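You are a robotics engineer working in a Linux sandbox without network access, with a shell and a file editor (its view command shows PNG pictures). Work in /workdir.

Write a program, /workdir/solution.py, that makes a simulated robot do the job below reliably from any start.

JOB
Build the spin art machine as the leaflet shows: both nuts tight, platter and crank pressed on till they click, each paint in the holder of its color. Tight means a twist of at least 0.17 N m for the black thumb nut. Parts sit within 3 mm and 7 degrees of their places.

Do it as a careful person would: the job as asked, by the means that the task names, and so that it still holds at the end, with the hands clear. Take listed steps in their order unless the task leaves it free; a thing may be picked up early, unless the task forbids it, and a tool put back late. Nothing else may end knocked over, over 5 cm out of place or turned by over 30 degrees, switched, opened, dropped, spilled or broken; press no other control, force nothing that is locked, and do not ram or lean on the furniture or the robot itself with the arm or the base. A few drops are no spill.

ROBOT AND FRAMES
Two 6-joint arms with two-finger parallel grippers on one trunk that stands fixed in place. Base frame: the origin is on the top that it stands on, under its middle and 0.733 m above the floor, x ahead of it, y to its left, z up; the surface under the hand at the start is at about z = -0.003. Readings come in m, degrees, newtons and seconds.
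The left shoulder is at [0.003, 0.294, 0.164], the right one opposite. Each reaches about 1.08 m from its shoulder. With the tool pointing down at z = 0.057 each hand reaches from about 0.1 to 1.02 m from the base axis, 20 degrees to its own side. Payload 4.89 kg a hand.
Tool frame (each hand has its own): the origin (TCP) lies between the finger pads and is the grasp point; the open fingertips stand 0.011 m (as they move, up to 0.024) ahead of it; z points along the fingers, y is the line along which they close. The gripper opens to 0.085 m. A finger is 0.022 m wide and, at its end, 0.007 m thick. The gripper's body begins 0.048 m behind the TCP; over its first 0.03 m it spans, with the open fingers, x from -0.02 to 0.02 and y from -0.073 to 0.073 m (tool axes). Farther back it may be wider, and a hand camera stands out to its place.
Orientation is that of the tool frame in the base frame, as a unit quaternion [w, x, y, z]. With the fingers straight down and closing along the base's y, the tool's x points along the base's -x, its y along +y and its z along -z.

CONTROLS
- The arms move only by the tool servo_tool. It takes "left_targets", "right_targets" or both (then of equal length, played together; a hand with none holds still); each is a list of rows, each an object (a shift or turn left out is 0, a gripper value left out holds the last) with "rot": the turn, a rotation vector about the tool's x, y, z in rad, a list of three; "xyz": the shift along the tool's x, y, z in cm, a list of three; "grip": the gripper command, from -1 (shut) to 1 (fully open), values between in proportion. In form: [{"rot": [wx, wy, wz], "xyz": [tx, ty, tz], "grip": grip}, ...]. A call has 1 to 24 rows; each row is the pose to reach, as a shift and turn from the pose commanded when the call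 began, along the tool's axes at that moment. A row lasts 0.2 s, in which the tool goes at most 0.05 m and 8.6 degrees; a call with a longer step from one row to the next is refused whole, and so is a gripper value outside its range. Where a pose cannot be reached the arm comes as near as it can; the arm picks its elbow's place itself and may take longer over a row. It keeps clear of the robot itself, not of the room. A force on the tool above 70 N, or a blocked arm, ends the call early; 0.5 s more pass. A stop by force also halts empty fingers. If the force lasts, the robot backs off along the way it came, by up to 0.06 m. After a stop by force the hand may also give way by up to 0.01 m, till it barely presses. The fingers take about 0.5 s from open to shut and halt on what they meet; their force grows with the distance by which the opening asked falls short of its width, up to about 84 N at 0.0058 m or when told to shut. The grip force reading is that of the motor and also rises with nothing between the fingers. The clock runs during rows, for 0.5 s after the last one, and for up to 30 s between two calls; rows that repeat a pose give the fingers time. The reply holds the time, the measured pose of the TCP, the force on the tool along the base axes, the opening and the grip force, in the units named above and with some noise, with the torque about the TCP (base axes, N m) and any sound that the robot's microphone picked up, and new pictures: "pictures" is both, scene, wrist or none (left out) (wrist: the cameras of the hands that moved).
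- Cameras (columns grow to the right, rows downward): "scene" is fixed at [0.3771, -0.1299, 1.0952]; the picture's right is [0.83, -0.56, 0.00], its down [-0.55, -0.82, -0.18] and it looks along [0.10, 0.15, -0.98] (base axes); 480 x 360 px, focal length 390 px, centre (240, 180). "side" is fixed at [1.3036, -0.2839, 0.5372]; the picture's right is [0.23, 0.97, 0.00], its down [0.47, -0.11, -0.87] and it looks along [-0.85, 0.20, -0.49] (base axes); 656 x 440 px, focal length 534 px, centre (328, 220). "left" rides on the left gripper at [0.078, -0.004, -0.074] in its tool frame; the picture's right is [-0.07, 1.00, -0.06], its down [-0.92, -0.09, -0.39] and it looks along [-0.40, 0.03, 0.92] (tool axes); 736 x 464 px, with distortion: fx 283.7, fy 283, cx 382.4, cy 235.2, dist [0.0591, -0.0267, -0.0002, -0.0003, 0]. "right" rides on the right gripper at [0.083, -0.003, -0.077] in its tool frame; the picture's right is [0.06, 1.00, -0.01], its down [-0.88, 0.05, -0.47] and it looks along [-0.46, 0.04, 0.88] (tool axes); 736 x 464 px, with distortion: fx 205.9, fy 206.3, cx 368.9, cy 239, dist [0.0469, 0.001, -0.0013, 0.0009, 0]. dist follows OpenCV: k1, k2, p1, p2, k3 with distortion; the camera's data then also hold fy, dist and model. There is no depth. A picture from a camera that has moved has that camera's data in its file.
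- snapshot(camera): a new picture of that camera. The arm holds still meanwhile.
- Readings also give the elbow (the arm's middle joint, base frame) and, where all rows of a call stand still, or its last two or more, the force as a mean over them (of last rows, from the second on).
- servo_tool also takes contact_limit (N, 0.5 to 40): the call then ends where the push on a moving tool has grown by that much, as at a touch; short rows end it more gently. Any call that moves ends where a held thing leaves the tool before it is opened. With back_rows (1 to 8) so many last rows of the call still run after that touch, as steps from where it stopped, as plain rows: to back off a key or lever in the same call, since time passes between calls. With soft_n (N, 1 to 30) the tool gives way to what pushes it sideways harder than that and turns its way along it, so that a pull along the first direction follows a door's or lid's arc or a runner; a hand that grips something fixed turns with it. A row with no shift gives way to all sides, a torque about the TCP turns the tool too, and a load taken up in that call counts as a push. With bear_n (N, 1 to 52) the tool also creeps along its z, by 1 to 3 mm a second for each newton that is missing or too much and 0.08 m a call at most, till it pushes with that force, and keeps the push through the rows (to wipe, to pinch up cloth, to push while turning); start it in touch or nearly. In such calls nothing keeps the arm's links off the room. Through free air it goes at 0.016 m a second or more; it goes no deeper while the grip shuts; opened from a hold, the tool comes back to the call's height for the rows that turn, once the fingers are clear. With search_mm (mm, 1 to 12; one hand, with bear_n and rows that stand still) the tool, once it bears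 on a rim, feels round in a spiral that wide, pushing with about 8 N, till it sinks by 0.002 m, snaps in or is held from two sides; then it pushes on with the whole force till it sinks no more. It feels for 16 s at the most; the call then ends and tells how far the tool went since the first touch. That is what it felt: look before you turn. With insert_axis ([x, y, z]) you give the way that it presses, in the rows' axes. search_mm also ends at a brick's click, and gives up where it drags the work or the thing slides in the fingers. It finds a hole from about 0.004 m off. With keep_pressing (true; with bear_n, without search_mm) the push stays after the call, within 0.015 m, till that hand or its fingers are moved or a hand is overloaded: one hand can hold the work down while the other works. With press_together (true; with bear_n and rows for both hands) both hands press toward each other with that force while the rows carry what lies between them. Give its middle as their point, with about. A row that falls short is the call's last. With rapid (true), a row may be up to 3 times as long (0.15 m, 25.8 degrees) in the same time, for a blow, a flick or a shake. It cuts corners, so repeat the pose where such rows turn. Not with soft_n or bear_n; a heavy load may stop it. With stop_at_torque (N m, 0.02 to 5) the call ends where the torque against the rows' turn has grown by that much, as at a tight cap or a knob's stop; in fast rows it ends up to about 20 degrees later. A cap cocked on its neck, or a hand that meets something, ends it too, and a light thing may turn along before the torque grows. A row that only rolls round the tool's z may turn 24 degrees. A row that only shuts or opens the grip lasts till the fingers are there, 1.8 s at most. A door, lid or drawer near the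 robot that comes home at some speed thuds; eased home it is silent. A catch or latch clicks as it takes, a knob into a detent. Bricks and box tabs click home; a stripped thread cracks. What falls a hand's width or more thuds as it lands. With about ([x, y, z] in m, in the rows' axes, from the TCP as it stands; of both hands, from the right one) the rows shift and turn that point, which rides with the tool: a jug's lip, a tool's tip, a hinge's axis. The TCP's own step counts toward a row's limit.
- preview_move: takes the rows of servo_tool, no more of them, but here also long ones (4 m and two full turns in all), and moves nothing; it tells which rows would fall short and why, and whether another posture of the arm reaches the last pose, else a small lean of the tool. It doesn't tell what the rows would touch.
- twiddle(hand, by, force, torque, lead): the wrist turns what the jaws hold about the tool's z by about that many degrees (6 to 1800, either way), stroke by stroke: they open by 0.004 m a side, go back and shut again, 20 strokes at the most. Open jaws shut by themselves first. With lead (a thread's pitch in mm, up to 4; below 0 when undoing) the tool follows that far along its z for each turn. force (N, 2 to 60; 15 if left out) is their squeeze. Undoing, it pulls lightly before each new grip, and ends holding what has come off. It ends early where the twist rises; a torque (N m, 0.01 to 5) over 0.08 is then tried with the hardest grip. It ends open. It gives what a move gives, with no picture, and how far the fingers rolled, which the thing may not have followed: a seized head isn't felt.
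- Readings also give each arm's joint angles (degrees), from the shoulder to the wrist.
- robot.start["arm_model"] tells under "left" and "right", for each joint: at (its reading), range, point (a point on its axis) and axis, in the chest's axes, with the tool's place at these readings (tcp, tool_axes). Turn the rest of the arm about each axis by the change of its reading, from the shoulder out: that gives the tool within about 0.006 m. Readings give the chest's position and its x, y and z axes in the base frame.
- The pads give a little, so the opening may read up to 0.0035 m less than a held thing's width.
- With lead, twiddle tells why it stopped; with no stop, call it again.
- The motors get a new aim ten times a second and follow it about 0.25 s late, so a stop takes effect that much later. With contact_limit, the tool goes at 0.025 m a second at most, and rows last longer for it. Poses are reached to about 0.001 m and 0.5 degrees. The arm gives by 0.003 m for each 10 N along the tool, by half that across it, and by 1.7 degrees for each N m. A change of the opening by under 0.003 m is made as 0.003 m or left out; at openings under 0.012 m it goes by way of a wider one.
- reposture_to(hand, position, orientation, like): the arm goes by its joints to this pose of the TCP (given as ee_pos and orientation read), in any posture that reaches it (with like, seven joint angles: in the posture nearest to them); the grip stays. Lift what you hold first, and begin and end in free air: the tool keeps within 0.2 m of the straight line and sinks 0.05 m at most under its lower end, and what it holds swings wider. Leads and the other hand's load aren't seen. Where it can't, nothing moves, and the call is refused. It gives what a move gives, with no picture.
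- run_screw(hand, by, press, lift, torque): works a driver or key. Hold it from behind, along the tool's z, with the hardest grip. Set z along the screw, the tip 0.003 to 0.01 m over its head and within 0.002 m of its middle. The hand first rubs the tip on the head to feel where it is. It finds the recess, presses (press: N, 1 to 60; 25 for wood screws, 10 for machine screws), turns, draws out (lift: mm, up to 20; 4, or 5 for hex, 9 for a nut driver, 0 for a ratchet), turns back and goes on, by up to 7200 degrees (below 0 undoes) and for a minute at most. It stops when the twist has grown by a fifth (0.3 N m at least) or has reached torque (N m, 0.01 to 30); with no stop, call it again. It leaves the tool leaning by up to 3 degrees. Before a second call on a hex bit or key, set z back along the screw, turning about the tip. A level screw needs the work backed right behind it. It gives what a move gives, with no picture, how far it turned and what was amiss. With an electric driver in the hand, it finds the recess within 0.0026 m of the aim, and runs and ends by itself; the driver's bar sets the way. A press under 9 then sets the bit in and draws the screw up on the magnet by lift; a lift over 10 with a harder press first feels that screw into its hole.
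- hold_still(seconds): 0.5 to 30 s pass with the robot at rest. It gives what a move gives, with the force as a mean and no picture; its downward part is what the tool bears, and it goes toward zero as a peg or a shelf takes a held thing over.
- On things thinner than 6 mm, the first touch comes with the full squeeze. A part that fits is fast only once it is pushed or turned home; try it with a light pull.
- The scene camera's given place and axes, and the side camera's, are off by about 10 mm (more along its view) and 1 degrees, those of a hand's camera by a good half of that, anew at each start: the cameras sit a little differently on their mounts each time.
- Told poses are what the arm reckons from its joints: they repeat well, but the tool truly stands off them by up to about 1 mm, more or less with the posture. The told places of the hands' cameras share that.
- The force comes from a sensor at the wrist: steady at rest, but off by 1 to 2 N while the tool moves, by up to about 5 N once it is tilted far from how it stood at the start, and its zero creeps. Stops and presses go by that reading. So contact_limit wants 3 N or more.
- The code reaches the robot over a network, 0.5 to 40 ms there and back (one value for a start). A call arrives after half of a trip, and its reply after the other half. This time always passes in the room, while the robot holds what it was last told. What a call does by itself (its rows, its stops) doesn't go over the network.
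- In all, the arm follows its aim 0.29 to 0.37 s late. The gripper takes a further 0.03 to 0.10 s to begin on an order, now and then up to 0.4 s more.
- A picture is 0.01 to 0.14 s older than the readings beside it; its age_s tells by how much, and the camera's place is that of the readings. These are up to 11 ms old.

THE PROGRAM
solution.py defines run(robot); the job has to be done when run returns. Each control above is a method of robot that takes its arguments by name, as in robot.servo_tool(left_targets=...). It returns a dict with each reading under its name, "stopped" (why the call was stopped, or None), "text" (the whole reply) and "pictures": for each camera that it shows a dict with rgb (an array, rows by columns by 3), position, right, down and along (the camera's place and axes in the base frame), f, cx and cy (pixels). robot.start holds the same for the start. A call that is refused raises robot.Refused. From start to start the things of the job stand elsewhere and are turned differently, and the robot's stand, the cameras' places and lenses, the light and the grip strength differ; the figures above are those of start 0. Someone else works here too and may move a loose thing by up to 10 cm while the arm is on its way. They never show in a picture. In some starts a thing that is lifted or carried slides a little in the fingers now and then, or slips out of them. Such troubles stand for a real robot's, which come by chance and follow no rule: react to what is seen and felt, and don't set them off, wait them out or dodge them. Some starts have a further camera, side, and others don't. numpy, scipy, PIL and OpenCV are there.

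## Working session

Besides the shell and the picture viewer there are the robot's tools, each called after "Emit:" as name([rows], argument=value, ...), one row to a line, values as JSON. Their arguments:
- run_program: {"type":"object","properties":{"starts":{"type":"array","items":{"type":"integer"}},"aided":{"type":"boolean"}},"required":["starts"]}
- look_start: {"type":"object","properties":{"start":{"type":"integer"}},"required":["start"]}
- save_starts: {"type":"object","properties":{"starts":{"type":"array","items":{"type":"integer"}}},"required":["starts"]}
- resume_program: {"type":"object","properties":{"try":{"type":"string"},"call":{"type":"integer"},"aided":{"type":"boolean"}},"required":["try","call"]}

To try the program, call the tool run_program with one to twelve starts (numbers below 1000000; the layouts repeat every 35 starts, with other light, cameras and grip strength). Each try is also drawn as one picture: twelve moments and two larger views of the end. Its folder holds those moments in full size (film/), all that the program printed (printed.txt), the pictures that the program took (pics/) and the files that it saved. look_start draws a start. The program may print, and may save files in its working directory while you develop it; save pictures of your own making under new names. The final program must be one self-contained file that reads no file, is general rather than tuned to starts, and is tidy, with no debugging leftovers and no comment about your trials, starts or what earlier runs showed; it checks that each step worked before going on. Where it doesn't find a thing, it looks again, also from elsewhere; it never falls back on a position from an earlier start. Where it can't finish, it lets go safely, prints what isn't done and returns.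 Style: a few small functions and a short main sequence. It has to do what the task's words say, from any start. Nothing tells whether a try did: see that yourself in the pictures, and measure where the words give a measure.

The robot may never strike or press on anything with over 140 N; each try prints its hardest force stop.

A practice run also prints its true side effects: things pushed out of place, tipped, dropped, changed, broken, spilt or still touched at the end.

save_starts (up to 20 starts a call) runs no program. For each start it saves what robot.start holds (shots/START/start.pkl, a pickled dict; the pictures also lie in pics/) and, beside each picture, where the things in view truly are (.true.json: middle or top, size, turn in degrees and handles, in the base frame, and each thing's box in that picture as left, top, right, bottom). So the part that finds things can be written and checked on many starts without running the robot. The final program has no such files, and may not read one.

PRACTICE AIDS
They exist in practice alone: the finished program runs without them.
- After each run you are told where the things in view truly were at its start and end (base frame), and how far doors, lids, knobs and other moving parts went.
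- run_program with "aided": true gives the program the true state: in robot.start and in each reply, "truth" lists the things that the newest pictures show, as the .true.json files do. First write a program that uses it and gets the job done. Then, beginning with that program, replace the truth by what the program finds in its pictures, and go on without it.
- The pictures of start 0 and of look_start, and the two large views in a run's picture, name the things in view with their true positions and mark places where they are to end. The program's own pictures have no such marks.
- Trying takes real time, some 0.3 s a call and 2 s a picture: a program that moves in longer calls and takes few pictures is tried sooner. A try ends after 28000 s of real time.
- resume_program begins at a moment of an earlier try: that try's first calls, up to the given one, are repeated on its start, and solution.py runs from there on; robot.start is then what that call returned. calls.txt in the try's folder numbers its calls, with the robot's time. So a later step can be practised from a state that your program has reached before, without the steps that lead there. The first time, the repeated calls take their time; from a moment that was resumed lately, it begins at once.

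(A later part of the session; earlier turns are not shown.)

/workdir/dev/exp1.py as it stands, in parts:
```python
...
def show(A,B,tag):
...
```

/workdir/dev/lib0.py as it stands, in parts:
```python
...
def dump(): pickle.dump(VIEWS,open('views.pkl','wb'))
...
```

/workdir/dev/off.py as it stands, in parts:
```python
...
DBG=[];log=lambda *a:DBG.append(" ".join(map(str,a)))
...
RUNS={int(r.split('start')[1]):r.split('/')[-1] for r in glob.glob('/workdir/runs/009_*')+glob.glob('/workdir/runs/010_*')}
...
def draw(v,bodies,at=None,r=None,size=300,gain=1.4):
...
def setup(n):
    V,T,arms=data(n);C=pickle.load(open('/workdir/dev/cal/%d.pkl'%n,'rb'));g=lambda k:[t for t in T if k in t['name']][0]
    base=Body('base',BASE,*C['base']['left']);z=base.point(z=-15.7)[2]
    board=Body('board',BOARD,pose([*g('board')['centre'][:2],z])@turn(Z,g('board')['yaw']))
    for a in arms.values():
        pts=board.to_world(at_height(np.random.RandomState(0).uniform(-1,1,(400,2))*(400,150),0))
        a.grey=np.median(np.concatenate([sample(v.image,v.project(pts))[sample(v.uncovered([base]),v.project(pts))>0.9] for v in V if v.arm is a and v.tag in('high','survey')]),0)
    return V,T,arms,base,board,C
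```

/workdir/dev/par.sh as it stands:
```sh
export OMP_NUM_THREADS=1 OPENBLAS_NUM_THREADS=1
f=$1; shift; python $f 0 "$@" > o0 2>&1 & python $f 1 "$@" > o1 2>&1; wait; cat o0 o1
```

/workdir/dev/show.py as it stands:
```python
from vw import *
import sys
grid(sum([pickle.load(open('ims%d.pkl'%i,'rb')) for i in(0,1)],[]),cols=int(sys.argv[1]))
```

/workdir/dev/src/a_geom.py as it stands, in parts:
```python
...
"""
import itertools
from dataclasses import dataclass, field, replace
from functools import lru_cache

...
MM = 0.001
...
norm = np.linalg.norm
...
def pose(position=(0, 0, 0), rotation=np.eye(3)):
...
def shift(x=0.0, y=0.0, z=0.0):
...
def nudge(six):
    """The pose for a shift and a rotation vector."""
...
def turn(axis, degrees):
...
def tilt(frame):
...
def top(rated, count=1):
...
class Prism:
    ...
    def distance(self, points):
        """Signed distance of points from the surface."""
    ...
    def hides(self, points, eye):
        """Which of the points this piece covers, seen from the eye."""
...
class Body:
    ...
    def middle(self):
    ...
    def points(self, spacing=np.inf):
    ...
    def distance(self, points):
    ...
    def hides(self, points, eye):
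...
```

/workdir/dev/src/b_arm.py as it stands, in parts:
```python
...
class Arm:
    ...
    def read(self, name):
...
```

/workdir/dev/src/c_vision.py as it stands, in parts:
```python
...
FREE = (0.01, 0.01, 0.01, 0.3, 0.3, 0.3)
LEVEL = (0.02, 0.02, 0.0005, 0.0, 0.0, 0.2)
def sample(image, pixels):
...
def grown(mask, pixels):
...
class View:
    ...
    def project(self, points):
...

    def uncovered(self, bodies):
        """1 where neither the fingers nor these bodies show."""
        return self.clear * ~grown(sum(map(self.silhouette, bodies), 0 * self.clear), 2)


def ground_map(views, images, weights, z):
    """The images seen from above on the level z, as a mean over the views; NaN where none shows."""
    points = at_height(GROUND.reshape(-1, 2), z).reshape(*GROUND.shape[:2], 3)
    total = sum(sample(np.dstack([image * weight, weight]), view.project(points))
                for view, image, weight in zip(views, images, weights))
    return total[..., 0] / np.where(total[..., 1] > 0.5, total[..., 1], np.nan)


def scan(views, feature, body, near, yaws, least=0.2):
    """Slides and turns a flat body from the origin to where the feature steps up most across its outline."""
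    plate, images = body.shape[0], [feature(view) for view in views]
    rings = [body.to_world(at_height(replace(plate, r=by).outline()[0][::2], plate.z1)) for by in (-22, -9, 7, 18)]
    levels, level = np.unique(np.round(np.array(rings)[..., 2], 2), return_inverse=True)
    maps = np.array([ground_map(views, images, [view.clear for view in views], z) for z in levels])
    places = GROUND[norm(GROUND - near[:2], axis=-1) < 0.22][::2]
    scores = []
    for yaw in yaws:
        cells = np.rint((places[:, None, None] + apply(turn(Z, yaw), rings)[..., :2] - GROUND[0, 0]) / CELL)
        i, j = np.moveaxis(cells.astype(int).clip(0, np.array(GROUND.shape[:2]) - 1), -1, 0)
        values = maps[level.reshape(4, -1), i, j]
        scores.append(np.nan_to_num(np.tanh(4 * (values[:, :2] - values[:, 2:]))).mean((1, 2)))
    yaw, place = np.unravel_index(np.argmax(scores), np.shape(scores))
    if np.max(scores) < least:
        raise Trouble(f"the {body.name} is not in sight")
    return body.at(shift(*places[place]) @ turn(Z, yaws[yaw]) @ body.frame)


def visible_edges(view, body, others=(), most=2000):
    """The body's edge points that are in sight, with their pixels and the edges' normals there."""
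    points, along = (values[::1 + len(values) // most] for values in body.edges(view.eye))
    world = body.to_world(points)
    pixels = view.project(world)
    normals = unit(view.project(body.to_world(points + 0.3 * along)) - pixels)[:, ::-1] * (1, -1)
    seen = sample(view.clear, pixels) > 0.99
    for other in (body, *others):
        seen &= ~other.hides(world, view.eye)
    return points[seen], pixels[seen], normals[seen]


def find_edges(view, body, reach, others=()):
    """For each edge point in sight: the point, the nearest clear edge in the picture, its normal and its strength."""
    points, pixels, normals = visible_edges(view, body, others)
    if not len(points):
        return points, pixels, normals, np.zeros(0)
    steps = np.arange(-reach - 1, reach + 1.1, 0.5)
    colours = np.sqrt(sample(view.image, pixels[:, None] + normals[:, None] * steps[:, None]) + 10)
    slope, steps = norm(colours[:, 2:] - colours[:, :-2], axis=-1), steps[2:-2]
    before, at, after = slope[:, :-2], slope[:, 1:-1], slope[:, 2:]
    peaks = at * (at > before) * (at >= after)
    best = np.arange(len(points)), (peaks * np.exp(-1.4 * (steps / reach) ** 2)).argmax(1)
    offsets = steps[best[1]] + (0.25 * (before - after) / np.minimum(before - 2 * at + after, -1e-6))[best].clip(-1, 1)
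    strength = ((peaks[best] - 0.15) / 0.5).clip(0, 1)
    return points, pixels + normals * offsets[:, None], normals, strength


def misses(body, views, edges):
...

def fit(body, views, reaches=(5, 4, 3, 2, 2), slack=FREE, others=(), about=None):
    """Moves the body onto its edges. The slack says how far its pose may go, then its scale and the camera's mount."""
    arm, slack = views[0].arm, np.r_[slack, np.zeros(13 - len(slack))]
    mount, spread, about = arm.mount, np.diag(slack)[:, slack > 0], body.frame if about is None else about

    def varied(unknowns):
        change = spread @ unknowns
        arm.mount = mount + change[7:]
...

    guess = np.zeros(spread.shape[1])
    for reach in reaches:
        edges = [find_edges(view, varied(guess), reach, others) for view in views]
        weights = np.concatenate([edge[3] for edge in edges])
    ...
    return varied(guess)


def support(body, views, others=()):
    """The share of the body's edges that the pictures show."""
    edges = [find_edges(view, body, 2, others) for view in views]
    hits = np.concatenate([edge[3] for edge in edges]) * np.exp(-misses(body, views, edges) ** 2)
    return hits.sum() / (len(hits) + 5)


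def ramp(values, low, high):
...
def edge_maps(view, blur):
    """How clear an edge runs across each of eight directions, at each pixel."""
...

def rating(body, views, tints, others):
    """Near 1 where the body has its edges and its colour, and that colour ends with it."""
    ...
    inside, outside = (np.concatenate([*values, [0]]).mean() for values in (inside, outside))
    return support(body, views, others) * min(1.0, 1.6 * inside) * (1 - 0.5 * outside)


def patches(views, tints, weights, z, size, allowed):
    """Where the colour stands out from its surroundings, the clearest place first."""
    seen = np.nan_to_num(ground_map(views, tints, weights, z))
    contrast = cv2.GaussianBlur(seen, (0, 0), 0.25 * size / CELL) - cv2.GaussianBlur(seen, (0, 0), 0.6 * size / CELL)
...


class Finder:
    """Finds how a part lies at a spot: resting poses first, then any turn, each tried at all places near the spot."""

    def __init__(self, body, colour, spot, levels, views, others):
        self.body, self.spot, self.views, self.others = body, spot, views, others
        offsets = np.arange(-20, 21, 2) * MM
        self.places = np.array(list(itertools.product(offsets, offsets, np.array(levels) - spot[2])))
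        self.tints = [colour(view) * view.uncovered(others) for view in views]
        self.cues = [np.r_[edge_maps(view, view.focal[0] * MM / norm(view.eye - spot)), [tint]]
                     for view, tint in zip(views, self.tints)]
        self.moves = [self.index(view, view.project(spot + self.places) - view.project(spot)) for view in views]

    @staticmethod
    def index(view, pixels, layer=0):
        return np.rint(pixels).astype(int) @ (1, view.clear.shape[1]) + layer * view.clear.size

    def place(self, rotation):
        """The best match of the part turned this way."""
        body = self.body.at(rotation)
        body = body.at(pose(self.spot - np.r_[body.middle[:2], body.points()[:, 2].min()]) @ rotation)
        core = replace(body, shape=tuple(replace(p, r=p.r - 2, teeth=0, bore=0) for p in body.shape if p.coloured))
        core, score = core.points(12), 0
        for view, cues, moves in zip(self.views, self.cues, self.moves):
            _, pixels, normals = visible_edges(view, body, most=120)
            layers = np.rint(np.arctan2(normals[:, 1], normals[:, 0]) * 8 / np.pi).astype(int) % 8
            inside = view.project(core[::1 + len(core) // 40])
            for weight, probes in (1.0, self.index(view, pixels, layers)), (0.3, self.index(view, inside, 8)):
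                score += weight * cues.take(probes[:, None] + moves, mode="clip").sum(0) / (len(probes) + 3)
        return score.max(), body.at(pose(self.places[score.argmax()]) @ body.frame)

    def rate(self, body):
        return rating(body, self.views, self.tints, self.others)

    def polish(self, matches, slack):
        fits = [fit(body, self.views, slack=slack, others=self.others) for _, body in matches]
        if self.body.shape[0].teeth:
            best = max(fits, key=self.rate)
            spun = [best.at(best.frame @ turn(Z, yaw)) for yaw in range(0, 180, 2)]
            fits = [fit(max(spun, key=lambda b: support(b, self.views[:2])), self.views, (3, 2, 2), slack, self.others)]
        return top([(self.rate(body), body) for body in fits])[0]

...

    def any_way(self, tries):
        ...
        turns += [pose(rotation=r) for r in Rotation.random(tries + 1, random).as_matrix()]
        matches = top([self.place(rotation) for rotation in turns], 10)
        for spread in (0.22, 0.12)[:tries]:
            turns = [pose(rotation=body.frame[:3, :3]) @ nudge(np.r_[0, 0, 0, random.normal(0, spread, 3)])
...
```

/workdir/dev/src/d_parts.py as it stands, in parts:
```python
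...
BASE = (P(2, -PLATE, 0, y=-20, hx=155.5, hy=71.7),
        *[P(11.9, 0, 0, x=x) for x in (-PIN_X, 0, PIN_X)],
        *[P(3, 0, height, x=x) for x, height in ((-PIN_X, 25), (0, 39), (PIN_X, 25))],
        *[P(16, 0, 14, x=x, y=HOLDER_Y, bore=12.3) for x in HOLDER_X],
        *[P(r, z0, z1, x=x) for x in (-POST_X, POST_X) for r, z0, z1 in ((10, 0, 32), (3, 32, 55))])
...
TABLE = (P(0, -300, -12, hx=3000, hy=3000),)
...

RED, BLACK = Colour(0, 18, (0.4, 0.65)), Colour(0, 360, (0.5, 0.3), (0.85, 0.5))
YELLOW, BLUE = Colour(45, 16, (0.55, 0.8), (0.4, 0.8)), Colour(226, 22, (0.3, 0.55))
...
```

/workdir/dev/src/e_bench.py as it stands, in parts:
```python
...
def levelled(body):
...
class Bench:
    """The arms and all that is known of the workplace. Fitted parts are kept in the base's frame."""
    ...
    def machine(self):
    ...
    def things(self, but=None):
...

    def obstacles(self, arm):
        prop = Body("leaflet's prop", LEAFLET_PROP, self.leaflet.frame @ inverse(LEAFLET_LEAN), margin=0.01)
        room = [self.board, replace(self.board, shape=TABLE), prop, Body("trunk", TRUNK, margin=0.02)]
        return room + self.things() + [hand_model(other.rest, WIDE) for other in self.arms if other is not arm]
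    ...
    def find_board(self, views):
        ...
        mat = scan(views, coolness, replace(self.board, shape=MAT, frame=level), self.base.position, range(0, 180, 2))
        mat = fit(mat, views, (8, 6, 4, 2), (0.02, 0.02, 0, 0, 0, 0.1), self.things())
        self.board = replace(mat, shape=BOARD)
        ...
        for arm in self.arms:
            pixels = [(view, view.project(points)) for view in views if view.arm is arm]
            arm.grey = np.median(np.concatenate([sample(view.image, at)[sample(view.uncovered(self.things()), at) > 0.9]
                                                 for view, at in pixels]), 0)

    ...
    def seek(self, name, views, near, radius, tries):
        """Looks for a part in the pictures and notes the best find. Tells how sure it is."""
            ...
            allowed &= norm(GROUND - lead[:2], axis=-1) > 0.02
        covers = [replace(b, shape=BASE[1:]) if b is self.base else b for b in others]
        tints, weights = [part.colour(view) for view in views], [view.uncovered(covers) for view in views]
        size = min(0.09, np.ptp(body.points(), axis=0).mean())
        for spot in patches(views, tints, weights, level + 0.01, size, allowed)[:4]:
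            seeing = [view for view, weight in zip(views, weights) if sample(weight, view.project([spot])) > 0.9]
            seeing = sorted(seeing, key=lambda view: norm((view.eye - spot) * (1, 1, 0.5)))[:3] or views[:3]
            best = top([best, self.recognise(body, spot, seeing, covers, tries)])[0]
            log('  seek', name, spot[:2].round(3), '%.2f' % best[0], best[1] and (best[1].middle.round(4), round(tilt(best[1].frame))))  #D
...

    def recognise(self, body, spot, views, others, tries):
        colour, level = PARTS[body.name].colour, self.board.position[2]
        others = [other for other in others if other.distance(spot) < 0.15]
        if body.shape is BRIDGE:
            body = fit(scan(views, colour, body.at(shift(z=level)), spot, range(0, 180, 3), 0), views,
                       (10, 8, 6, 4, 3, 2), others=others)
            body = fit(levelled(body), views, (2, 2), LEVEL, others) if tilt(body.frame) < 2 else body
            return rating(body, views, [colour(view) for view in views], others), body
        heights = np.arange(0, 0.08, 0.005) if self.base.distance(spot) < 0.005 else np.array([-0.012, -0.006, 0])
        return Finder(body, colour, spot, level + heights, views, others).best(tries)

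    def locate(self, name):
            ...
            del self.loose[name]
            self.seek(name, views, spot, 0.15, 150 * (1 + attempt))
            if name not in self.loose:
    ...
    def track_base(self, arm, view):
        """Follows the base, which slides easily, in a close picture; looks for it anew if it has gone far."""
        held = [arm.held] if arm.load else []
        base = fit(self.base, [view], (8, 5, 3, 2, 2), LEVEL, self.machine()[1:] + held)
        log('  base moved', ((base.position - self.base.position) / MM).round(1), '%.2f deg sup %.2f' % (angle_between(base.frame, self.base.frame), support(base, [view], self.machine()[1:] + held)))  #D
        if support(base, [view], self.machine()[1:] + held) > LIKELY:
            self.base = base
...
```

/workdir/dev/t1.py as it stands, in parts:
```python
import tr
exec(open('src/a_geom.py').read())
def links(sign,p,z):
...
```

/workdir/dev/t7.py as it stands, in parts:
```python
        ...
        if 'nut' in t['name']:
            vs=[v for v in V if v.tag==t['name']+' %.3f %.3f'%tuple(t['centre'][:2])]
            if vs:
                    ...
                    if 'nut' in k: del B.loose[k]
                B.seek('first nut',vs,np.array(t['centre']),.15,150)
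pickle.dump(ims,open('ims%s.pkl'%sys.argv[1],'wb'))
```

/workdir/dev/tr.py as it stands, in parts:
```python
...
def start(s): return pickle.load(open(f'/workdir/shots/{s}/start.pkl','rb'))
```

```bash
cd /workdir/dev; cp -r src src_bak1; python - <<'E'
import re
def sub(f,pairs):
    s=open(f).read()
    for a,b in pairs:
        assert s.count(a)==1,(f,a,s.count(a))
        s=s.replace(a,b)
    open(f,'w').write(s)
open('ed.py','w').write('''def sub(f,*pairs):
    f='/workdir/dev/src/'+[n for n in __import__('os').listdir('/workdir/dev/src') if n[0]==f][0];s=open(f).read()
    for a,b in zip(pairs[::2],pairs[1::2]):
        assert s.count(a)==1,(f,a,s.count(a))
        s=s.replace(a,b)
    open(f,'w').write(s)
''')
sub('src/a_geom.py',[("import itertools\n","import itertools\nfrom copy import copy\n")])
sub('src/c_vision.py',[
('''    def uncovered(self, bodies):
        """1 where neither the fingers nor these bodies show."""
        return self.clear * ~grown(sum(map(self.silhouette, bodies), 0 * self.clear), 2)
''','''    def without(self, bodies):
        """The same picture with these bodies masked out."""
        view = copy(self)
        view.clear = self.clear * ~grown(sum(map(self.silhouette, bodies), 0 * self.clear), 3)
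        return view

    def shows(self, points):
        return sample(self.clear, self.project(points)) > 0.99
'''),
('''def ground_map(views, images, weights, z):''','''def ground_map(views, images, z):'''),
('''    total = sum(sample(np.dstack([image * weight, weight]), view.project(points))
                for view, image, weight in zip(views, images, weights))''','''    total = sum(sample(np.dstack([image * view.clear, view.clear]), view.project(points))
                for view, image in zip(views, images))'''),
("ground_map(views, images, [view.clear for view in views], z)","ground_map(views, images, z)"),
("def visible_edges(view, body, others=(), most=2000):","def visible_edges(view, body, most=2000):"),
('''    seen = sample(view.clear, pixels) > 0.99
    for other in (body, *others):
        seen &= ~other.hides(world, view.eye)
''','''    seen = (sample(view.clear, pixels) > 0.99) & ~body.hides(world, view.eye)
'''),
("def find_edges(view, body, reach, others=()):","def find_edges(view, body, reach):"),
("visible_edges(view, body, others)","visible_edges(view, body)"),
("slack=FREE, others=(), about=None","slack=FREE, about=None"),
("varied(guess), reach, others)","varied(guess), reach)"),
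('''def support(body, views, others=()):
    """The share of the body's edges that the pictures show."""
    edges = [find_edges(view, body, 2, others) for view in views]
    hits = np.concatenate([edge[3] for edge in edges]) * np.exp(-misses(body, views, edges) ** 2)
    return hits.sum() / (len(hits) + 5)
''','''def support(body, views):
    """The share of the body's edges that the pictures show."""
    shares = []
    for view in views:
        edges = find_edges(view, body, 2)
        shares.append(edges[3] @ np.exp(-misses(body, [view], [edges]) ** 2) / (len(edges[3]) + 3))
    return np.mean(shares)
'''),
("def rating(body, views, tints, others):","def rating(body, views, tints):"),
("support(body, views, others) * min","support(body, views) * min"),
("def patches(views, tints, weights, z, size, allowed):","def patches(views, tints, z, size, allowed):"),
("ground_map(views, tints, weights, z)","ground_map(views, tints, z)"),
('''levels, views, others):
        self.body, self.spot, self.views, self.others = body, spot, views, others''','''levels, views, ground):
        self.body, self.spot, self.views, self.ground = body, spot, views, ground'''),
("colour(view) * view.uncovered(others)","colour(view) * view.clear"),
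('''        return rating(body, self.views, self.tints, self.others)''','''        clearance = min(solid.distance(body.points()).min() for solid in self.ground)
        return rating(body, self.views, self.tints) * np.interp(clearance / MM, (-12, -3, 5, 15), (0.3, 1, 1, 0.7))'''),
(", slack=slack, others=self.others)",", slack=slack)"),
("(3, 2, 2), slack, self.others)]","(3, 2, 2), slack)]"),
])
sub('src/e_bench.py',[
('''        mat = fit(mat, views, (8, 6, 4, 2), (0.02, 0.02, 0, 0, 0, 0.1), self.things())''','''        views = [view.without(self.things()) for view in views]
        mat = fit(mat, views, (8, 6, 4, 2), (0.02, 0.02, 0, 0, 0, 0.1))'''),
('''            pixels = [(view, view.project(points)) for view in views if view.arm is arm]
            arm.grey = np.median(np.concatenate([sample(view.image, at)[sample(view.uncovered(self.things()), at) > 0.9]
                                                 for view, at in pixels]), 0)''','''            arm.grey = np.median(np.concatenate([sample(view.image, view.project(points))[view.shows(points)]
                                                 for view in views if view.arm is arm]), 0)'''),
('''        covers = [replace(b, shape=BASE[1:]) if b is self.base else b for b in others]
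        tints, weights = [part.colour(view) for view in views], [view.uncovered(covers) for view in views]
''','''        covers = [replace(b, shape=BASE[1:]) if b is self.base else b for b in others]
        views = [view.without(covers) for view in views]
'''),
('''patches(views, tints, weights, level + 0.01, size, allowed)[:4]:
            seeing = [view for view, weight in zip(views, weights) if sample(weight, view.project([spot])) > 0.9]''','''patches(views, [part.colour(view) for view in views], level + 0.01, size, allowed)[:7]:
            seeing = [view for view in views if view.shows([spot])]'''),
("self.recognise(body, spot, seeing, covers, tries)","self.recognise(body, spot, seeing, tries)"),
('''    def recognise(self, body, spot, views, others, tries):''','''    def recognise(self, body, spot, views, tries):'''),
('''        others = [other for other in others if other.distance(spot) < 0.15]
''',''),
("(10, 8, 6, 4, 3, 2), others=others)","(10, 8, 6, 4, 3, 2))"),
("(2, 2), LEVEL, others)","(2, 2), LEVEL)"),
("[colour(view) for view in views], others), body","[colour(view) for view in views]), body"),
("level + heights, views, others).best","level + heights, views, self.ground() + self.machine()).best"),
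('''    def obstacles(self, arm):''','''    def ground(self):
        return [self.board, replace(self.board, name="table", shape=TABLE)]

    def obstacles(self, arm):'''),
('''room = [self.board, replace(self.board, shape=TABLE), prop, ''','''room = [*self.ground(), prop, '''),
('''        held = [arm.held] if arm.load else []
        base = fit(self.base, [view], (8, 5, 3, 2, 2), LEVEL, self.machine()[1:] + held)
''','''        view = view.without(self.machine()[1:] + ([arm.held] if arm.load else []))
        base = fit(self.base, [view], (8, 5, 3, 2, 2), LEVEL)
'''),
("support(base, [view], self.machine()[1:] + held)))  #D","support(base, [view])))  #D"),
("if support(base, [view], self.machine()[1:] + held) >","if support(base, [view]) >"),
])
sub('src/d_parts.py',[("(0.5, 0.3), (0.85, 0.5))","(0.5, 0.3), (1.1, 0.45))")])
E
sed -i 's/sample(v.uncovered(\[base\]),v.project(pts))>0.9/v.without([base]).shows(pts)/' off.py
bash par.sh t7.py "[1,8,19,23,9,32]"; python show.py 9
```

```text
1 first nut 0 0.58 d1 t0 low -0.4
1 second nut 0 0.31 d224 t98 low 0.4
1 second nut 0 0.19 d386 t18 low -15.7
1 second nut 0 0.68 d220 t84 low 0.2
1 first nut 150 0.56 d1 t0 low -0.3
1 first nut 150 0.12 d18 t107 low -12.5
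1 first nut 150 0.16 d88 t68 low -4.2
1 first nut 150 0.44 d0 t0 low 0.2
1 first nut 150 0.36 d143 t109 low -0.0
1 first nut 150 0.15 d133 t111 low -0.7
1 first nut 150 0.14 d126 t114 low -13.5
1 first nut 150 0.17 d167 t113 low -12.8
19 first nut 0 0.24 d7 t0 low -6.1
19 first nut 0 0.76 d1 t5 low -0.7
19 second nut 0 0.24 d7 t0 low -6.1
19 second nut 0 0.27 d183 t4 low -2.5
19 second nut 0 0.23 d165 t23 low -7.4
19 second nut 0 0.18 d359 t81 low -19.5
19 second nut 0 0.23 d341 t99 low 11.4
19 second nut 0 0.12 d337 t78 low 2.4
19 second nut 0 0.30 d293 t78 low -1.0
19 first nut 150 0.59 d0 t0 low -0.1
19 first nut 150 0.32 d2 t18 low -10.7
19 first nut 150 0.59 d101 t92 low -0.4
9 first nut 0 0.55 d5 t90 low -11.6
9 second nut 0 0.63 d1 t0 low -0.1
9 first nut 150 0.70 d1 t90 low -12.8
9 first nut 150 0.64 d1 t0 low 0.7
8 first nut 0 0.35 d90 t88 low 0.3
8 first nut 0 0.56 d1 t0 low -11.9
8 second nut 0 0.35 d90 t88 low 0.3
8 second nut 0 0.37 d101 t0 low -0.0
8 second nut 0 0.56 d1 t0 low -0.3
8 first nut 150 0.66 d0 t0 low -12.3
8 first nut 150 0.19 d90 t53 low -5.6
8 first nut 150 0.18 d87 t49 low -5.0
8 first nut 150 0.23 d134 t63 low 1.0
8 first nut 150 0.51 d1 t0 low -0.1
23 first nut 0 0.70 d1 t0 low -0.1
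23 second nut 0 0.14 d353 t110 low -16.1
23 second nut 0 0.17 d137 t97 low -8.5
23 second nut 0 0.28 d371 t24 low -8.7
23 second nut 0 0.63 d1 t0 low -12.2
23 first nut 150 0.66 d0 t6 low -1.5
23 first nut 150 0.62 d1 t0 low -12.4
32 first nut 0 0.57 d4 t88 low -13.6
32 second nut 0 0.56 d1 t0 low -0.1
32 first nut 150 0.57 d0 t0 low -0.1
32 first nut 150 0.74 d1 t90 low -12.8
```

View /workdir/dev/v.png

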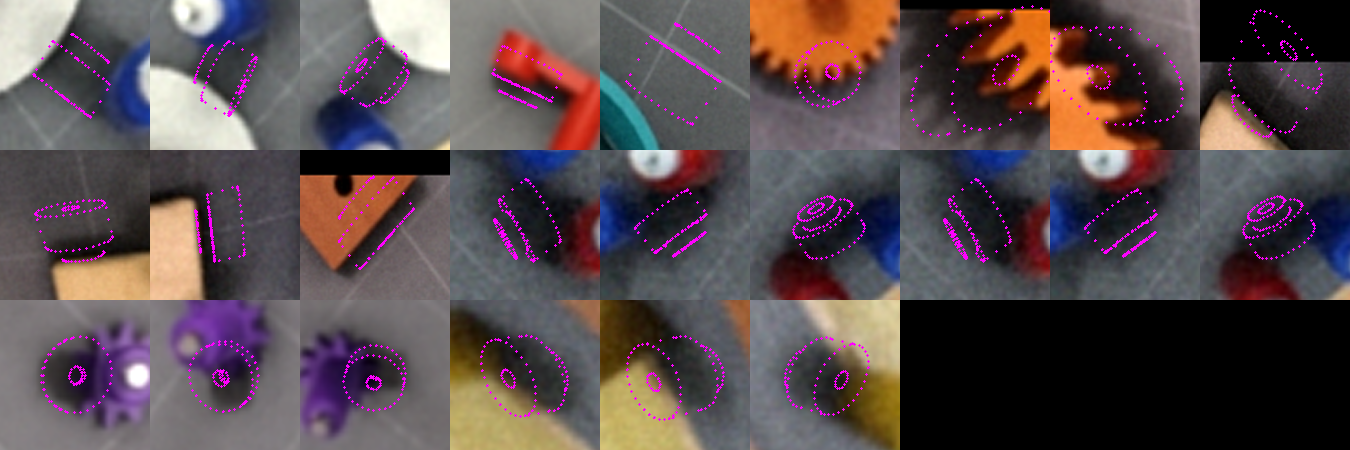

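```bash
cd /workdir/dev; python - <<'E'
from ed import sub
sub('e','''            seeing = [view for view in views if view.shows([spot])]
            seeing = sorted(seeing, key=lambda view: norm((view.eye - spot) * (1, 1, 0.5)))[:3] or views[:3]
''','''            seeing = sorted(views, key=lambda view: norm((view.eye - spot) * (1, 1, 0.5)) - view.shows([spot])[0])[:3]
''')
sub('c',"min(1.0, 1.6 * inside) * (1 - 0.5 * outside)","ramp(inside - 0.8 * outside, 0, 0.55)",
"tips = 1" if 0 else "        matches = top([self.place(rotation) for rotation in turns], 10)\n","        matches = top([self.place(rotation) for rotation in turns], 10)\n")
E
bash par.sh t6.py close; python show.py 9
```

```text
1 board [-2.  2.] -0.9 leaflet [6. 5.] 2.6 11+59s CLOSE second nut 0.46 d8 t0/0
3 board [1. 3.] 0.2 leaflet [4. 3.] 1.2 8+39s purple gear 0.39 d12 t91/101 | CLOSE purple gear 0.37 d9 t104/101
9 board [2. 0.] 0.3 leaflet [ 1. -2.] -0.7 8+45s CLOSE crank MISSING 0.31
12 board [1. 1.] -0.1 leaflet [ 2. -2.] -2.0 9+41s crank 0.78 d9 t92/90 | CLOSE crank 0.70 d8 t89/90 | CLOSE first nut 0.69 d1 t4/0 | second nut 0.47 d4 t0/90
19 board [-2.  3.] -0.4 leaflet [-3.  7.] 0.7 8+53s first nut 0.81 d183 t4/0 | CLOSE first nut 0.47 d142 t0/0
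23 board [0. 0.] -0.4 leaflet [3. 0.] 0.0 8+45s crank 0.60 d9 t89/90 | CLOSE crank 0.69 d8 t89/90 | CLOSE second nut 0.72 d0 t6/0
30 board [2. 0.] -0.3 leaflet [9. 4.] -1.4 9+43s second nut 0.47 d3 t0/90
32 board [0. 2.] -0.0 leaflet [6. 5.] 0.1 8+37s 
2 board [ 1. -0.] -0.1 leaflet [-3.  2.] -0.1 11+41s CLOSE platter 0.37 d2 t0/18
8 board [1. 2.] -0.3 leaflet [-1. -4.] -0.4 8+45s 
10 board [1. 1.] 0.2 leaflet [7. 1.] -0.6 8+59s crank 0.49 d9 t11/119 | CLOSE first nut 0.50 d1 t61/0 | CLOSE second nut 0.45 d5 t21/0
13 board [1. 1.] 0.4 leaflet [4. 5.] 0.5 9+38s 
21 board [2. 1.] 0.2 leaflet [2. 1.] 1.3 9+46s 
28 board [-2.  3.] -0.5 leaflet [ 2. -4.] -2.1 8+38s 
31 board [ 1. -0.] 0.1 leaflet [5. 0.] 1.2 8+54s first nut 0.62 d146 t77/0 | CLOSE first nut 0.73 d103 t105/0
34 board [ 1. -2.] 0.1 leaflet [1. 1.] 1.1 8+46s CLOSE second nut 0.70 d1 t34/31
```

View /workdir/dev/v.png

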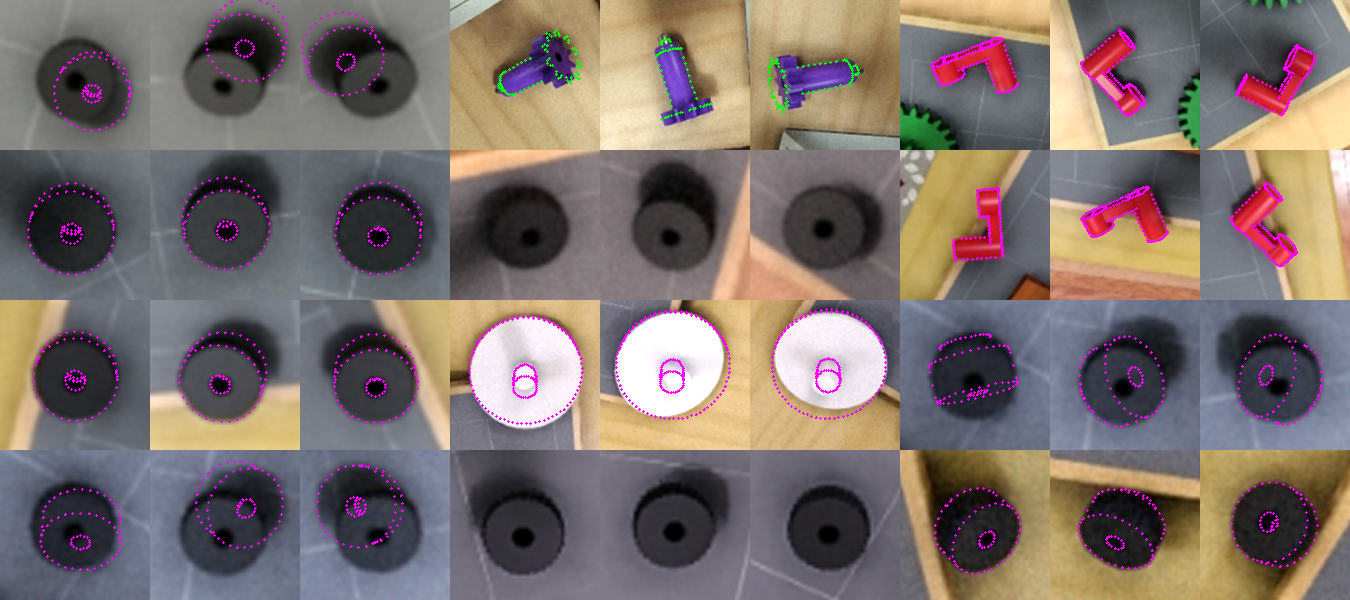

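```bash
cd /workdir/dev; python - <<'E'
from ed import sub
s=open('src/c_vision.py').read()
i=s.index('class Finder:')
s=s[:i]+'''class Finder:
    """Finds how a part lies at a spot: upright first, then turned any way, each tried at all places near the spot."""

    def __init__(self, body, colour, spot, levels, views, ground):
        self.body, self.spot, self.views, self.ground = body, spot, views, ground
        offsets = np.arange(-20, 21, 2) * MM
        self.places = np.array(list(itertools.product(offsets, offsets, np.array(levels) - spot[2])))
        self.afloat = abs(self.clearance(spot + self.places)) > 0.003
        self.tints = [colour(view) * view.clear for view in views]
        self.cues = [np.r_[edge_maps(view, view.focal[0] * MM / norm(view.eye - spot)), [tint]]
                     for view, tint in zip(views, self.tints)]
        self.moves = [self.index(view, view.project(spot + self.places) - view.project(spot)) for view in views]

    @staticmethod
    def index(view, pixels, layer=0):
        return np.rint(pixels).astype(int) @ (1, view.clear.shape[1]) + layer * view.clear.size

    def clearance(self, points):
        return np.min([solid.distance(points) for solid in self.ground], 0)

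    def place(self, rotation, score=0.0):
        """The best match of the part turned this way."""
        body = self.body.at(rotation)
        body = body.at(pose(self.spot - np.r_[body.middle[:2], body.points()[:, 2].min()]) @ rotation)
        core = replace(body, shape=tuple(replace(p, r=p.r - 2, teeth=0, bore=0) for p in body.shape if p.coloured))
        core = core.points(12)
        for view, cues, moves in zip(self.views, self.cues, self.moves):
            _, pixels, normals = visible_edges(view, body, most=120)
            layers = np.rint(np.arctan2(normals[:, 1], normals[:, 0]) * 8 / np.pi).astype(int) % 8
            inside = view.project(core[::1 + len(core) // 40])
            for weight, probes in (1.0, self.index(view, pixels, layers)), (0.2, self.index(view, inside, 8)):
                score = score + weight * cues.take(probes[:, None] + moves, mode="clip").sum(0) / (len(probes) + 3)
        return score.max(), body.at(pose(self.places[score.argmax()]) @ body.frame)

    def rate(self, body):
        resting = np.interp(self.clearance(body.points()).min() / MM, (-12, -3, 5, 15), (0.3, 1, 1, 0.7))
        return rating(body, self.views, self.tints) * resting

    def polish(self, body, slack):
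        body = fit(body, self.views, (4, 3, 3, 2, 2), slack)
        if self.body.shape[0].teeth:
            spun = [body.at(body.frame @ turn(Z, yaw)) for yaw in range(0, 180, 2)]
            body = fit(max(spun, key=lambda b: support(b, self.views[:2])), self.views, (3, 2, 2), slack)
        return self.rate(body), body

    def upright(self):
        matches = [self.place(turn(Z, yaw), -1.0 * self.afloat) for yaw in range(0, 360, 15)]
        return self.polish(top(matches)[0][1], LEVEL)

    def any_way(self, effort):
        random = np.random.default_rng(effort)
        families = [[turn(Z, yaw) @ turn(X, tip) for yaw in range(0, 360, 15)]
                    for tip in (15, 90, -90, 120, -120, 180)[:6 if effort else 3]]
        families += [[pose(rotation=r) for r in Rotation.random(60, random).as_matrix()] for _ in range(3 * effort)]
        leaders = []
        for turns in families:
            matches = top([self.place(rotation) for rotation in turns], 3)
            for spread in (0.25, 0.18, 0.1) if effort else ():
                turns = [body.frame @ nudge(np.r_[0, 0, 0, random.normal(0, spread, 3)]) for _, body in matches * 4]
                matches = top(matches + [self.place(rotation) for rotation in turns], 3)
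            leaders.append(matches[0])
        return top([self.polish(body, FREE) for _, body in top(leaders, 6 if effort else 2)])[0]

    def best(self, effort):
        upright = self.upright()
        if upright[0] > 0.55:
            return upright
        other = self.any_way(effort)
        log('   up %.2f any %.2f t%.0f' % (upright[0], other[0], tilt(other[1].frame)))  #D
        return upright if upright[0] + 0.4 * max(0, upright[0] - 0.2) > other[0] else other
'''
open('src/c_vision.py','w').write(s)
sub('c',"ramp(inside - 0.8 * outside, 0, 0.55)","min(1.0, 1.6 * inside) * ramp(inside - outside, 0, 0.25) * (1 - 0.3 * outside)",
"    strength = ((peaks[best] - 0.15) / 0.5).clip(0, 1)\n","    strength = ramp(peaks[best] - 1.5 * slope.min(1), 0.1, 0.55)\n")
s=open('src/e_bench.py').read().replace('150 * (1 + attempt)','1 + attempt').replace('tries','effort');open('src/e_bench.py','w').write(s)
E
sed -i 's/\.15,150)/.15,1)/' t6.py t7.py
cat > t9.py <<'E'
# close looks only, spot from patches near truth
exec(open('off.py').read())
ims=[];keys=sys.argv[2].split(',')
for n in (sorted(RUNS) if len(sys.argv)<4 else eval(sys.argv[3]))[int(sys.argv[1])::2]:
    V,T,arms,base,board,C=setup(n)
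    class R: start=tr.start(n)
    B=Bench(R);B.arms=list(arms.values());B.base=levelled(base);B.board=board;B.leaflet=B.leaflet.at(shift(x=-3)@B.leaflet.frame);o=[]
    for t in T:
        vs=[v for v in V if v.tag==t['name']+' %.3f %.3f'%tuple(t['centre'][:2])]
        name=[k for k in PARTS if k.replace('first ','') in t['name']]
        if not vs or not name or not any(k in name[0] for k in keys): continue
        name=name[0];B.loose={};DBG.clear();t0=time.time();r=B.seek(name,vs,np.array(t['centre']),.035,1);b=B.loose.get(name)
        u=[d.strip() for d in DBG if ' up ' in d][:1]
        if b is None: o.append('%s MISSING %.2f %s'%(name,r,u));continue
        d=norm(b.middle[:2]-t['centre'][:2])/MM;bad=d>(2 if name!='crank' and t['tilt']<2 else 10) or abs(tilt(b.frame)-t['tilt'])>4
        o.append('%s %.2f'%(name[:6],r)+(' BAD d%.0f t%.0f/%d'%(d,tilt(b.frame),t['tilt']) if bad else '')+(' (%s /%d %.0fs)'%(u[0],t['tilt'],time.time()-t0) if u else ''))
        if bad: ims+=[draw(v,[b],t['centre'],0.022 if 'nut' in name else 0.05,150,1.6) for v in vs]
    print(n,' | '.join(o),flush=True)
pickle.dump(ims,open('ims%s.pkl'%sys.argv[1],'wb'))
E
time bash par.sh t9.py nut,crank,platter,gear,paint,guard,bridge
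```

```text
1 purple 0.58 | green  0.62 | orange 0.70 | bridge 0.89 | splash 0.85 | red pa 0.62 | yellow 0.70 | blue p 0.66 (up 0.26 any 0.66 t1 /0 3s) | first  0.58 | first  0.47 (up 0.17 any 0.14 t117 /0 5s) | platte 0.75 | crank 0.71 (up 0.23 any 0.71 t91 /90 3s)
3 purple 0.66 (up 0.16 any 0.66 t102 /101 5s) | green  0.75 | orange 0.75 | bridge 0.89 | splash 0.85 | red pa 0.63 (up 0.27 any 0.63 t0 /0 3s) | yellow 0.70 (up 0.32 any 0.70 t0 /0 3s) | blue p 0.66 (up 0.23 any 0.66 t0 /0 3s) | first  0.64 | first  0.52 (up 0.52 any 0.54 t3 /0 3s) | platte 0.75 | crank 0.69 (up 0.28 any 0.69 t90 /90 3s)
9 purple 0.62 | green  0.76 | orange 0.76 | bridge 0.86 | splash 0.86 | red pa 0.62 (up 0.31 any 0.62 t1 /0 3s) | yellow 0.63 | blue p 0.52 (up 0.52 any 0.33 t8 /0 3s) | first  0.67 (up 0.37 any 0.67 t91 /90 3s) | first  0.69 | platte 0.68 | crank 0.65 (up 0.24 any 0.65 t93 /92 3s)
12 purple 0.54 (up 0.54 any 0.55 t1 /0 4s) | green  0.71 | orange 0.64 | bridge 0.88 | splash 0.88 | red pa 0.63 | yellow 0.67 | blue p 0.66 | first  0.57 | first  0.71 (up 0.36 any 0.71 t91 /90 3s) | platte 0.75 | crank 0.61 (up 0.26 any 0.61 t89 /90 3s)
19 purple 0.51 (up 0.27 any 0.51 t0 /0 4s) | green  0.63 | orange 0.70 | bridge 0.85 | splash 0.82 | red pa 0.52 (up 0.52 any 0.52 t0 /0 3s) | yellow 0.58 | blue p 0.59 (up 0.24 any 0.59 t1 /0 3s) | first  0.63 | first nut MISSING 0.31 ['up 0.21 any 0.31 t69'] | platte 0.69 | crank 0.59 (up 0.20 any 0.59 t93 /90 3s)
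23 purple 0.47 (up 0.47 any 0.48 t1 /0 4s) | green  0.65 | orange 0.63 (up 0.46 any 0.63 t4 /4 5s) | bridge 0.73 | splash 0.80 | red pa 0.48 (up 0.48 any 0.49 t0 /0 3s) | yellow 0.47 (up 0.47 any 0.48 t1 /0 3s) | blue p 0.52 (up 0.25 any 0.52 t0 /0 3s) | first  0.64 | first  0.59 | platte 0.68 | crank 0.62 (up 0.28 any 0.62 t91 /90 3s)
30 purple 0.67 | green  0.72 | orange 0.76 | bridge 0.88 | splash 0.86 | red pa 0.73 | yellow 0.73 | blue p 0.69 | first  0.72 | platte 0.67 | crank 0.64 (up 0.20 any 0.64 t89 /90 3s)
32 purple 0.47 (up 0.47 any 0.47 t0 /0 4s) | green  0.62 | orange gear MISSING 0.30 ['up 0.27 any 0.30 t4'] | bridge 0.89 | splash 0.84 | red pa 0.62 (up 0.12 any 0.62 t89 /90 3s) | yellow 0.63 | blue p 0.63 (up 0.25 any 0.63 t0 /0 3s) | first  0.60 | first  0.72 (up 0.23 any 0.72 t90 /90 2s) | platte 0.72 | crank 0.52 BAD d6 t79/90 (up 0.25 any 0.52 t79 /90 3s)
2 purple 0.60 | green  0.68 | orange 0.71 | bridge 0.87 | splash 0.87 | red pa 0.66 | yellow 0.70 (up 0.30 any 0.70 t1 /0 3s) | blue p 0.57 (up 0.13 any 0.57 t88 /90 3s) | first  0.63 | first  0.70 | platte 0.74 (up 0.25 any 0.74 t17 /18 3s) | crank 0.64 (up 0.27 any 0.64 t90 /90 3s)
8 purple 0.60 | green  0.68 | orange 0.46 (up 0.46 any 0.38 t7 /4 6s) | bridge 0.86 | splash 0.83 | red pa 0.64 (up 0.27 any 0.64 t1 /0 3s) | yellow 0.66 (up 0.28 any 0.66 t0 /0 3s) | blue p 0.64 (up 0.25 any 0.64 t1 /0 3s) | first  0.65 | first  0.58 | platte 0.71 | crank 0.65 (up 0.22 any 0.65 t89 /90 3s)
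10 purple 0.59 | green  0.68 | orange 0.63 | bridge 0.82 | splash 0.85 | red pa 0.65 | yellow 0.71 | blue p 0.65 | first  0.62 | first  0.64 | platte 0.71 | crank 0.59 (up 0.27 any 0.59 t118 /119 3s)
13 purple 0.52 (up 0.52 any 0.51 t0 /0 5s) | green  0.74 | orange 0.62 | bridge 0.80 | splash 0.87 | red pa 0.61 (up 0.25 any 0.61 t0 /0 3s) | yellow 0.62 (up 0.06 any 0.62 t89 /90 3s) | blue p 0.66 | first  0.52 (up 0.52 any 0.51 t3 /0 3s) | first  0.65 | platte 0.65 | crank 0.41 BAD d4 t101/90 (up 0.21 any 0.41 t101 /90 3s)
21 purple 0.52 (up 0.52 any 0.52 t0 /0 4s) | green  0.62 | orange 0.61 | bridge 0.81 | splash 0.86 | red pa 0.62 | yellow 0.65 (up 0.29 any 0.65 t0 /0 3s) | blue p 0.50 (up 0.11 any 0.50 t87 /90 3s) | first  0.63 | first  0.60 | platte 0.68 | crank 0.63
28 purple 0.60 | green  0.75 | orange 0.67 | bridge 0.85 | splash 0.84 | red pa 0.65 (up 0.25 any 0.65 t1 /0 3s) | yellow 0.67 | blue p 0.59 (up 0.09 any 0.59 t88 /90 3s) | first  0.63 | first  0.54 (up 0.54 any 0.54 t1 /0 2s) | platte 0.75 | crank 0.42 (up 0.18 any 0.42 t92 /90 3s)
31 purple 0.63 | green  0.76 | orange 0.72 | bridge 0.80 | splash 0.82 | red pa 0.56 | yellow 0.57 | blue p 0.59 | first  0.69 | first  0.51 BAD d1 t51/46 (up 0.34 any 0.51 t51 /46 2s) | platte 0.69 | crank 0.71 (up 0.32 any 0.71 t89 /90 3s)
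34 purple 0.64 (up 0.38 any 0.64 t0 /0 4s) | green  0.71 | orange gear MISSING 0.34 ['up 0.34 any 0.24 t11'] | bridge 0.90 | splash 0.84 | red pa 0.62 | yellow 0.68 (up 0.30 any 0.68 t0 /0 3s) | blue p 0.63 (up 0.21 any 0.63 t1 /0 3s) | first  0.66 | first  0.67 (up 0.34 any 0.67 t35 /31 2s) | platte 0.74 (up 0.29 any 0.74 t11 /11 2s) | crank 0.73 (up 0.30 any 0.73 t91 /90 3s)
real	2m29.295s
user	4m40.597s
sys	0m3.175s
```

```bash
cd /workdir/dev; python - <<'E'
from ed import sub
sub('c','''        offsets = np.arange(-20, 21, 2) * MM
        self.places = np.array(list(itertools.product(offsets, offsets, np.array(levels) - spot[2])))
''','''        offsets = np.arange(-30, 31, 2) * MM
        places = np.array(list(itertools.product(offsets, offsets, levels - spot[2])))
        self.places = places[norm(places[:, :2], axis=1) <= offsets[-1]]
''')
E
sed -i "s/if b is None: o.append('%s MISSING %.2f %s'%(name,r,u));continue/if b is None: continue/; s/;bad=d>/;bad=r<.45 or d>/; s/^ims=\[\];/LIKELY=0.01;ims=[];/" t9.py
time bash par.sh t9.py nut,crank,orange,paint "[19,32,13,28,34,8,3,23]"; python show.py 9
```

```text
19 orange 0.70 | red pa 0.52 (up 0.52 any 0.52 t0 /0 3s) | yellow 0.58 | blue p 0.59 (up 0.24 any 0.59 t1 /0 3s) | first  0.63 | first  0.31 BAD d2 t69/90 (up 0.21 any 0.31 t69 /90 2s) | crank 0.59 (up 0.20 any 0.59 t93 /90 3s)
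13 orange 0.62 | red pa 0.61 (up 0.25 any 0.61 t0 /0 3s) | yellow 0.62 (up 0.06 any 0.62 t89 /90 3s) | blue p 0.66 | first  0.52 (up 0.52 any 0.51 t3 /0 2s) | first  0.65 | crank 0.41 BAD d4 t101/90 (up 0.21 any 0.41 t101 /90 3s)
34 orange 0.34 BAD d1 t0/5 (up 0.34 any 0.24 t11 /5 6s) | red pa 0.62 | yellow 0.68 (up 0.30 any 0.68 t0 /0 3s) | blue p 0.63 (up 0.21 any 0.63 t1 /0 3s) | first  0.66 | first  0.67 (up 0.34 any 0.67 t35 /31 2s) | crank 0.73 (up 0.30 any 0.73 t91 /90 3s)
3 orange 0.75 | red pa 0.63 (up 0.27 any 0.63 t0 /0 3s) | yellow 0.70 (up 0.32 any 0.70 t0 /0 3s) | blue p 0.66 (up 0.23 any 0.66 t0 /0 3s) | first  0.64 | first  0.52 (up 0.52 any 0.54 t3 /0 3s) | crank 0.69 (up 0.28 any 0.69 t90 /90 3s)
32 orange 0.27 BAD d2 t0/5 (up 0.27 any 0.20 t118 /5 6s) | red pa 0.62 (up 0.12 any 0.62 t89 /90 3s) | yellow 0.63 | blue p 0.63 (up 0.25 any 0.63 t0 /0 3s) | first  0.60 | first  0.72 (up 0.23 any 0.72 t90 /90 2s) | crank 0.52 BAD d6 t79/90 (up 0.25 any 0.52 t79 /90 3s)
28 orange 0.67 | red pa 0.65 (up 0.25 any 0.65 t1 /0 3s) | yellow 0.67 | blue p 0.59 (up 0.09 any 0.59 t88 /90 3s) | first  0.63 | first  0.54 (up 0.54 any 0.54 t1 /0 2s) | crank 0.42 BAD d6 t92/90 (up 0.18 any 0.42 t92 /90 3s)
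8 orange 0.46 (up 0.46 any 0.38 t7 /4 5s) | red pa 0.64 (up 0.27 any 0.64 t1 /0 3s) | yellow 0.66 (up 0.28 any 0.66 t0 /0 3s) | blue p 0.64 (up 0.25 any 0.64 t1 /0 3s) | first  0.65 | first  0.58 | crank 0.65 (up 0.22 any 0.65 t89 /90 3s)
23 orange 0.63 (up 0.46 any 0.63 t4 /4 5s) | red pa 0.48 (up 0.48 any 0.49 t0 /0 3s) | yellow 0.47 (up 0.47 any 0.48 t1 /0 3s) | blue p 0.52 (up 0.25 any 0.52 t0 /0 4s) | first  0.64 | first  0.59 | crank 0.62 (up 0.28 any 0.62 t91 /90 3s)
real	1m7.849s
user	2m5.994s
sys	0m1.930s
```

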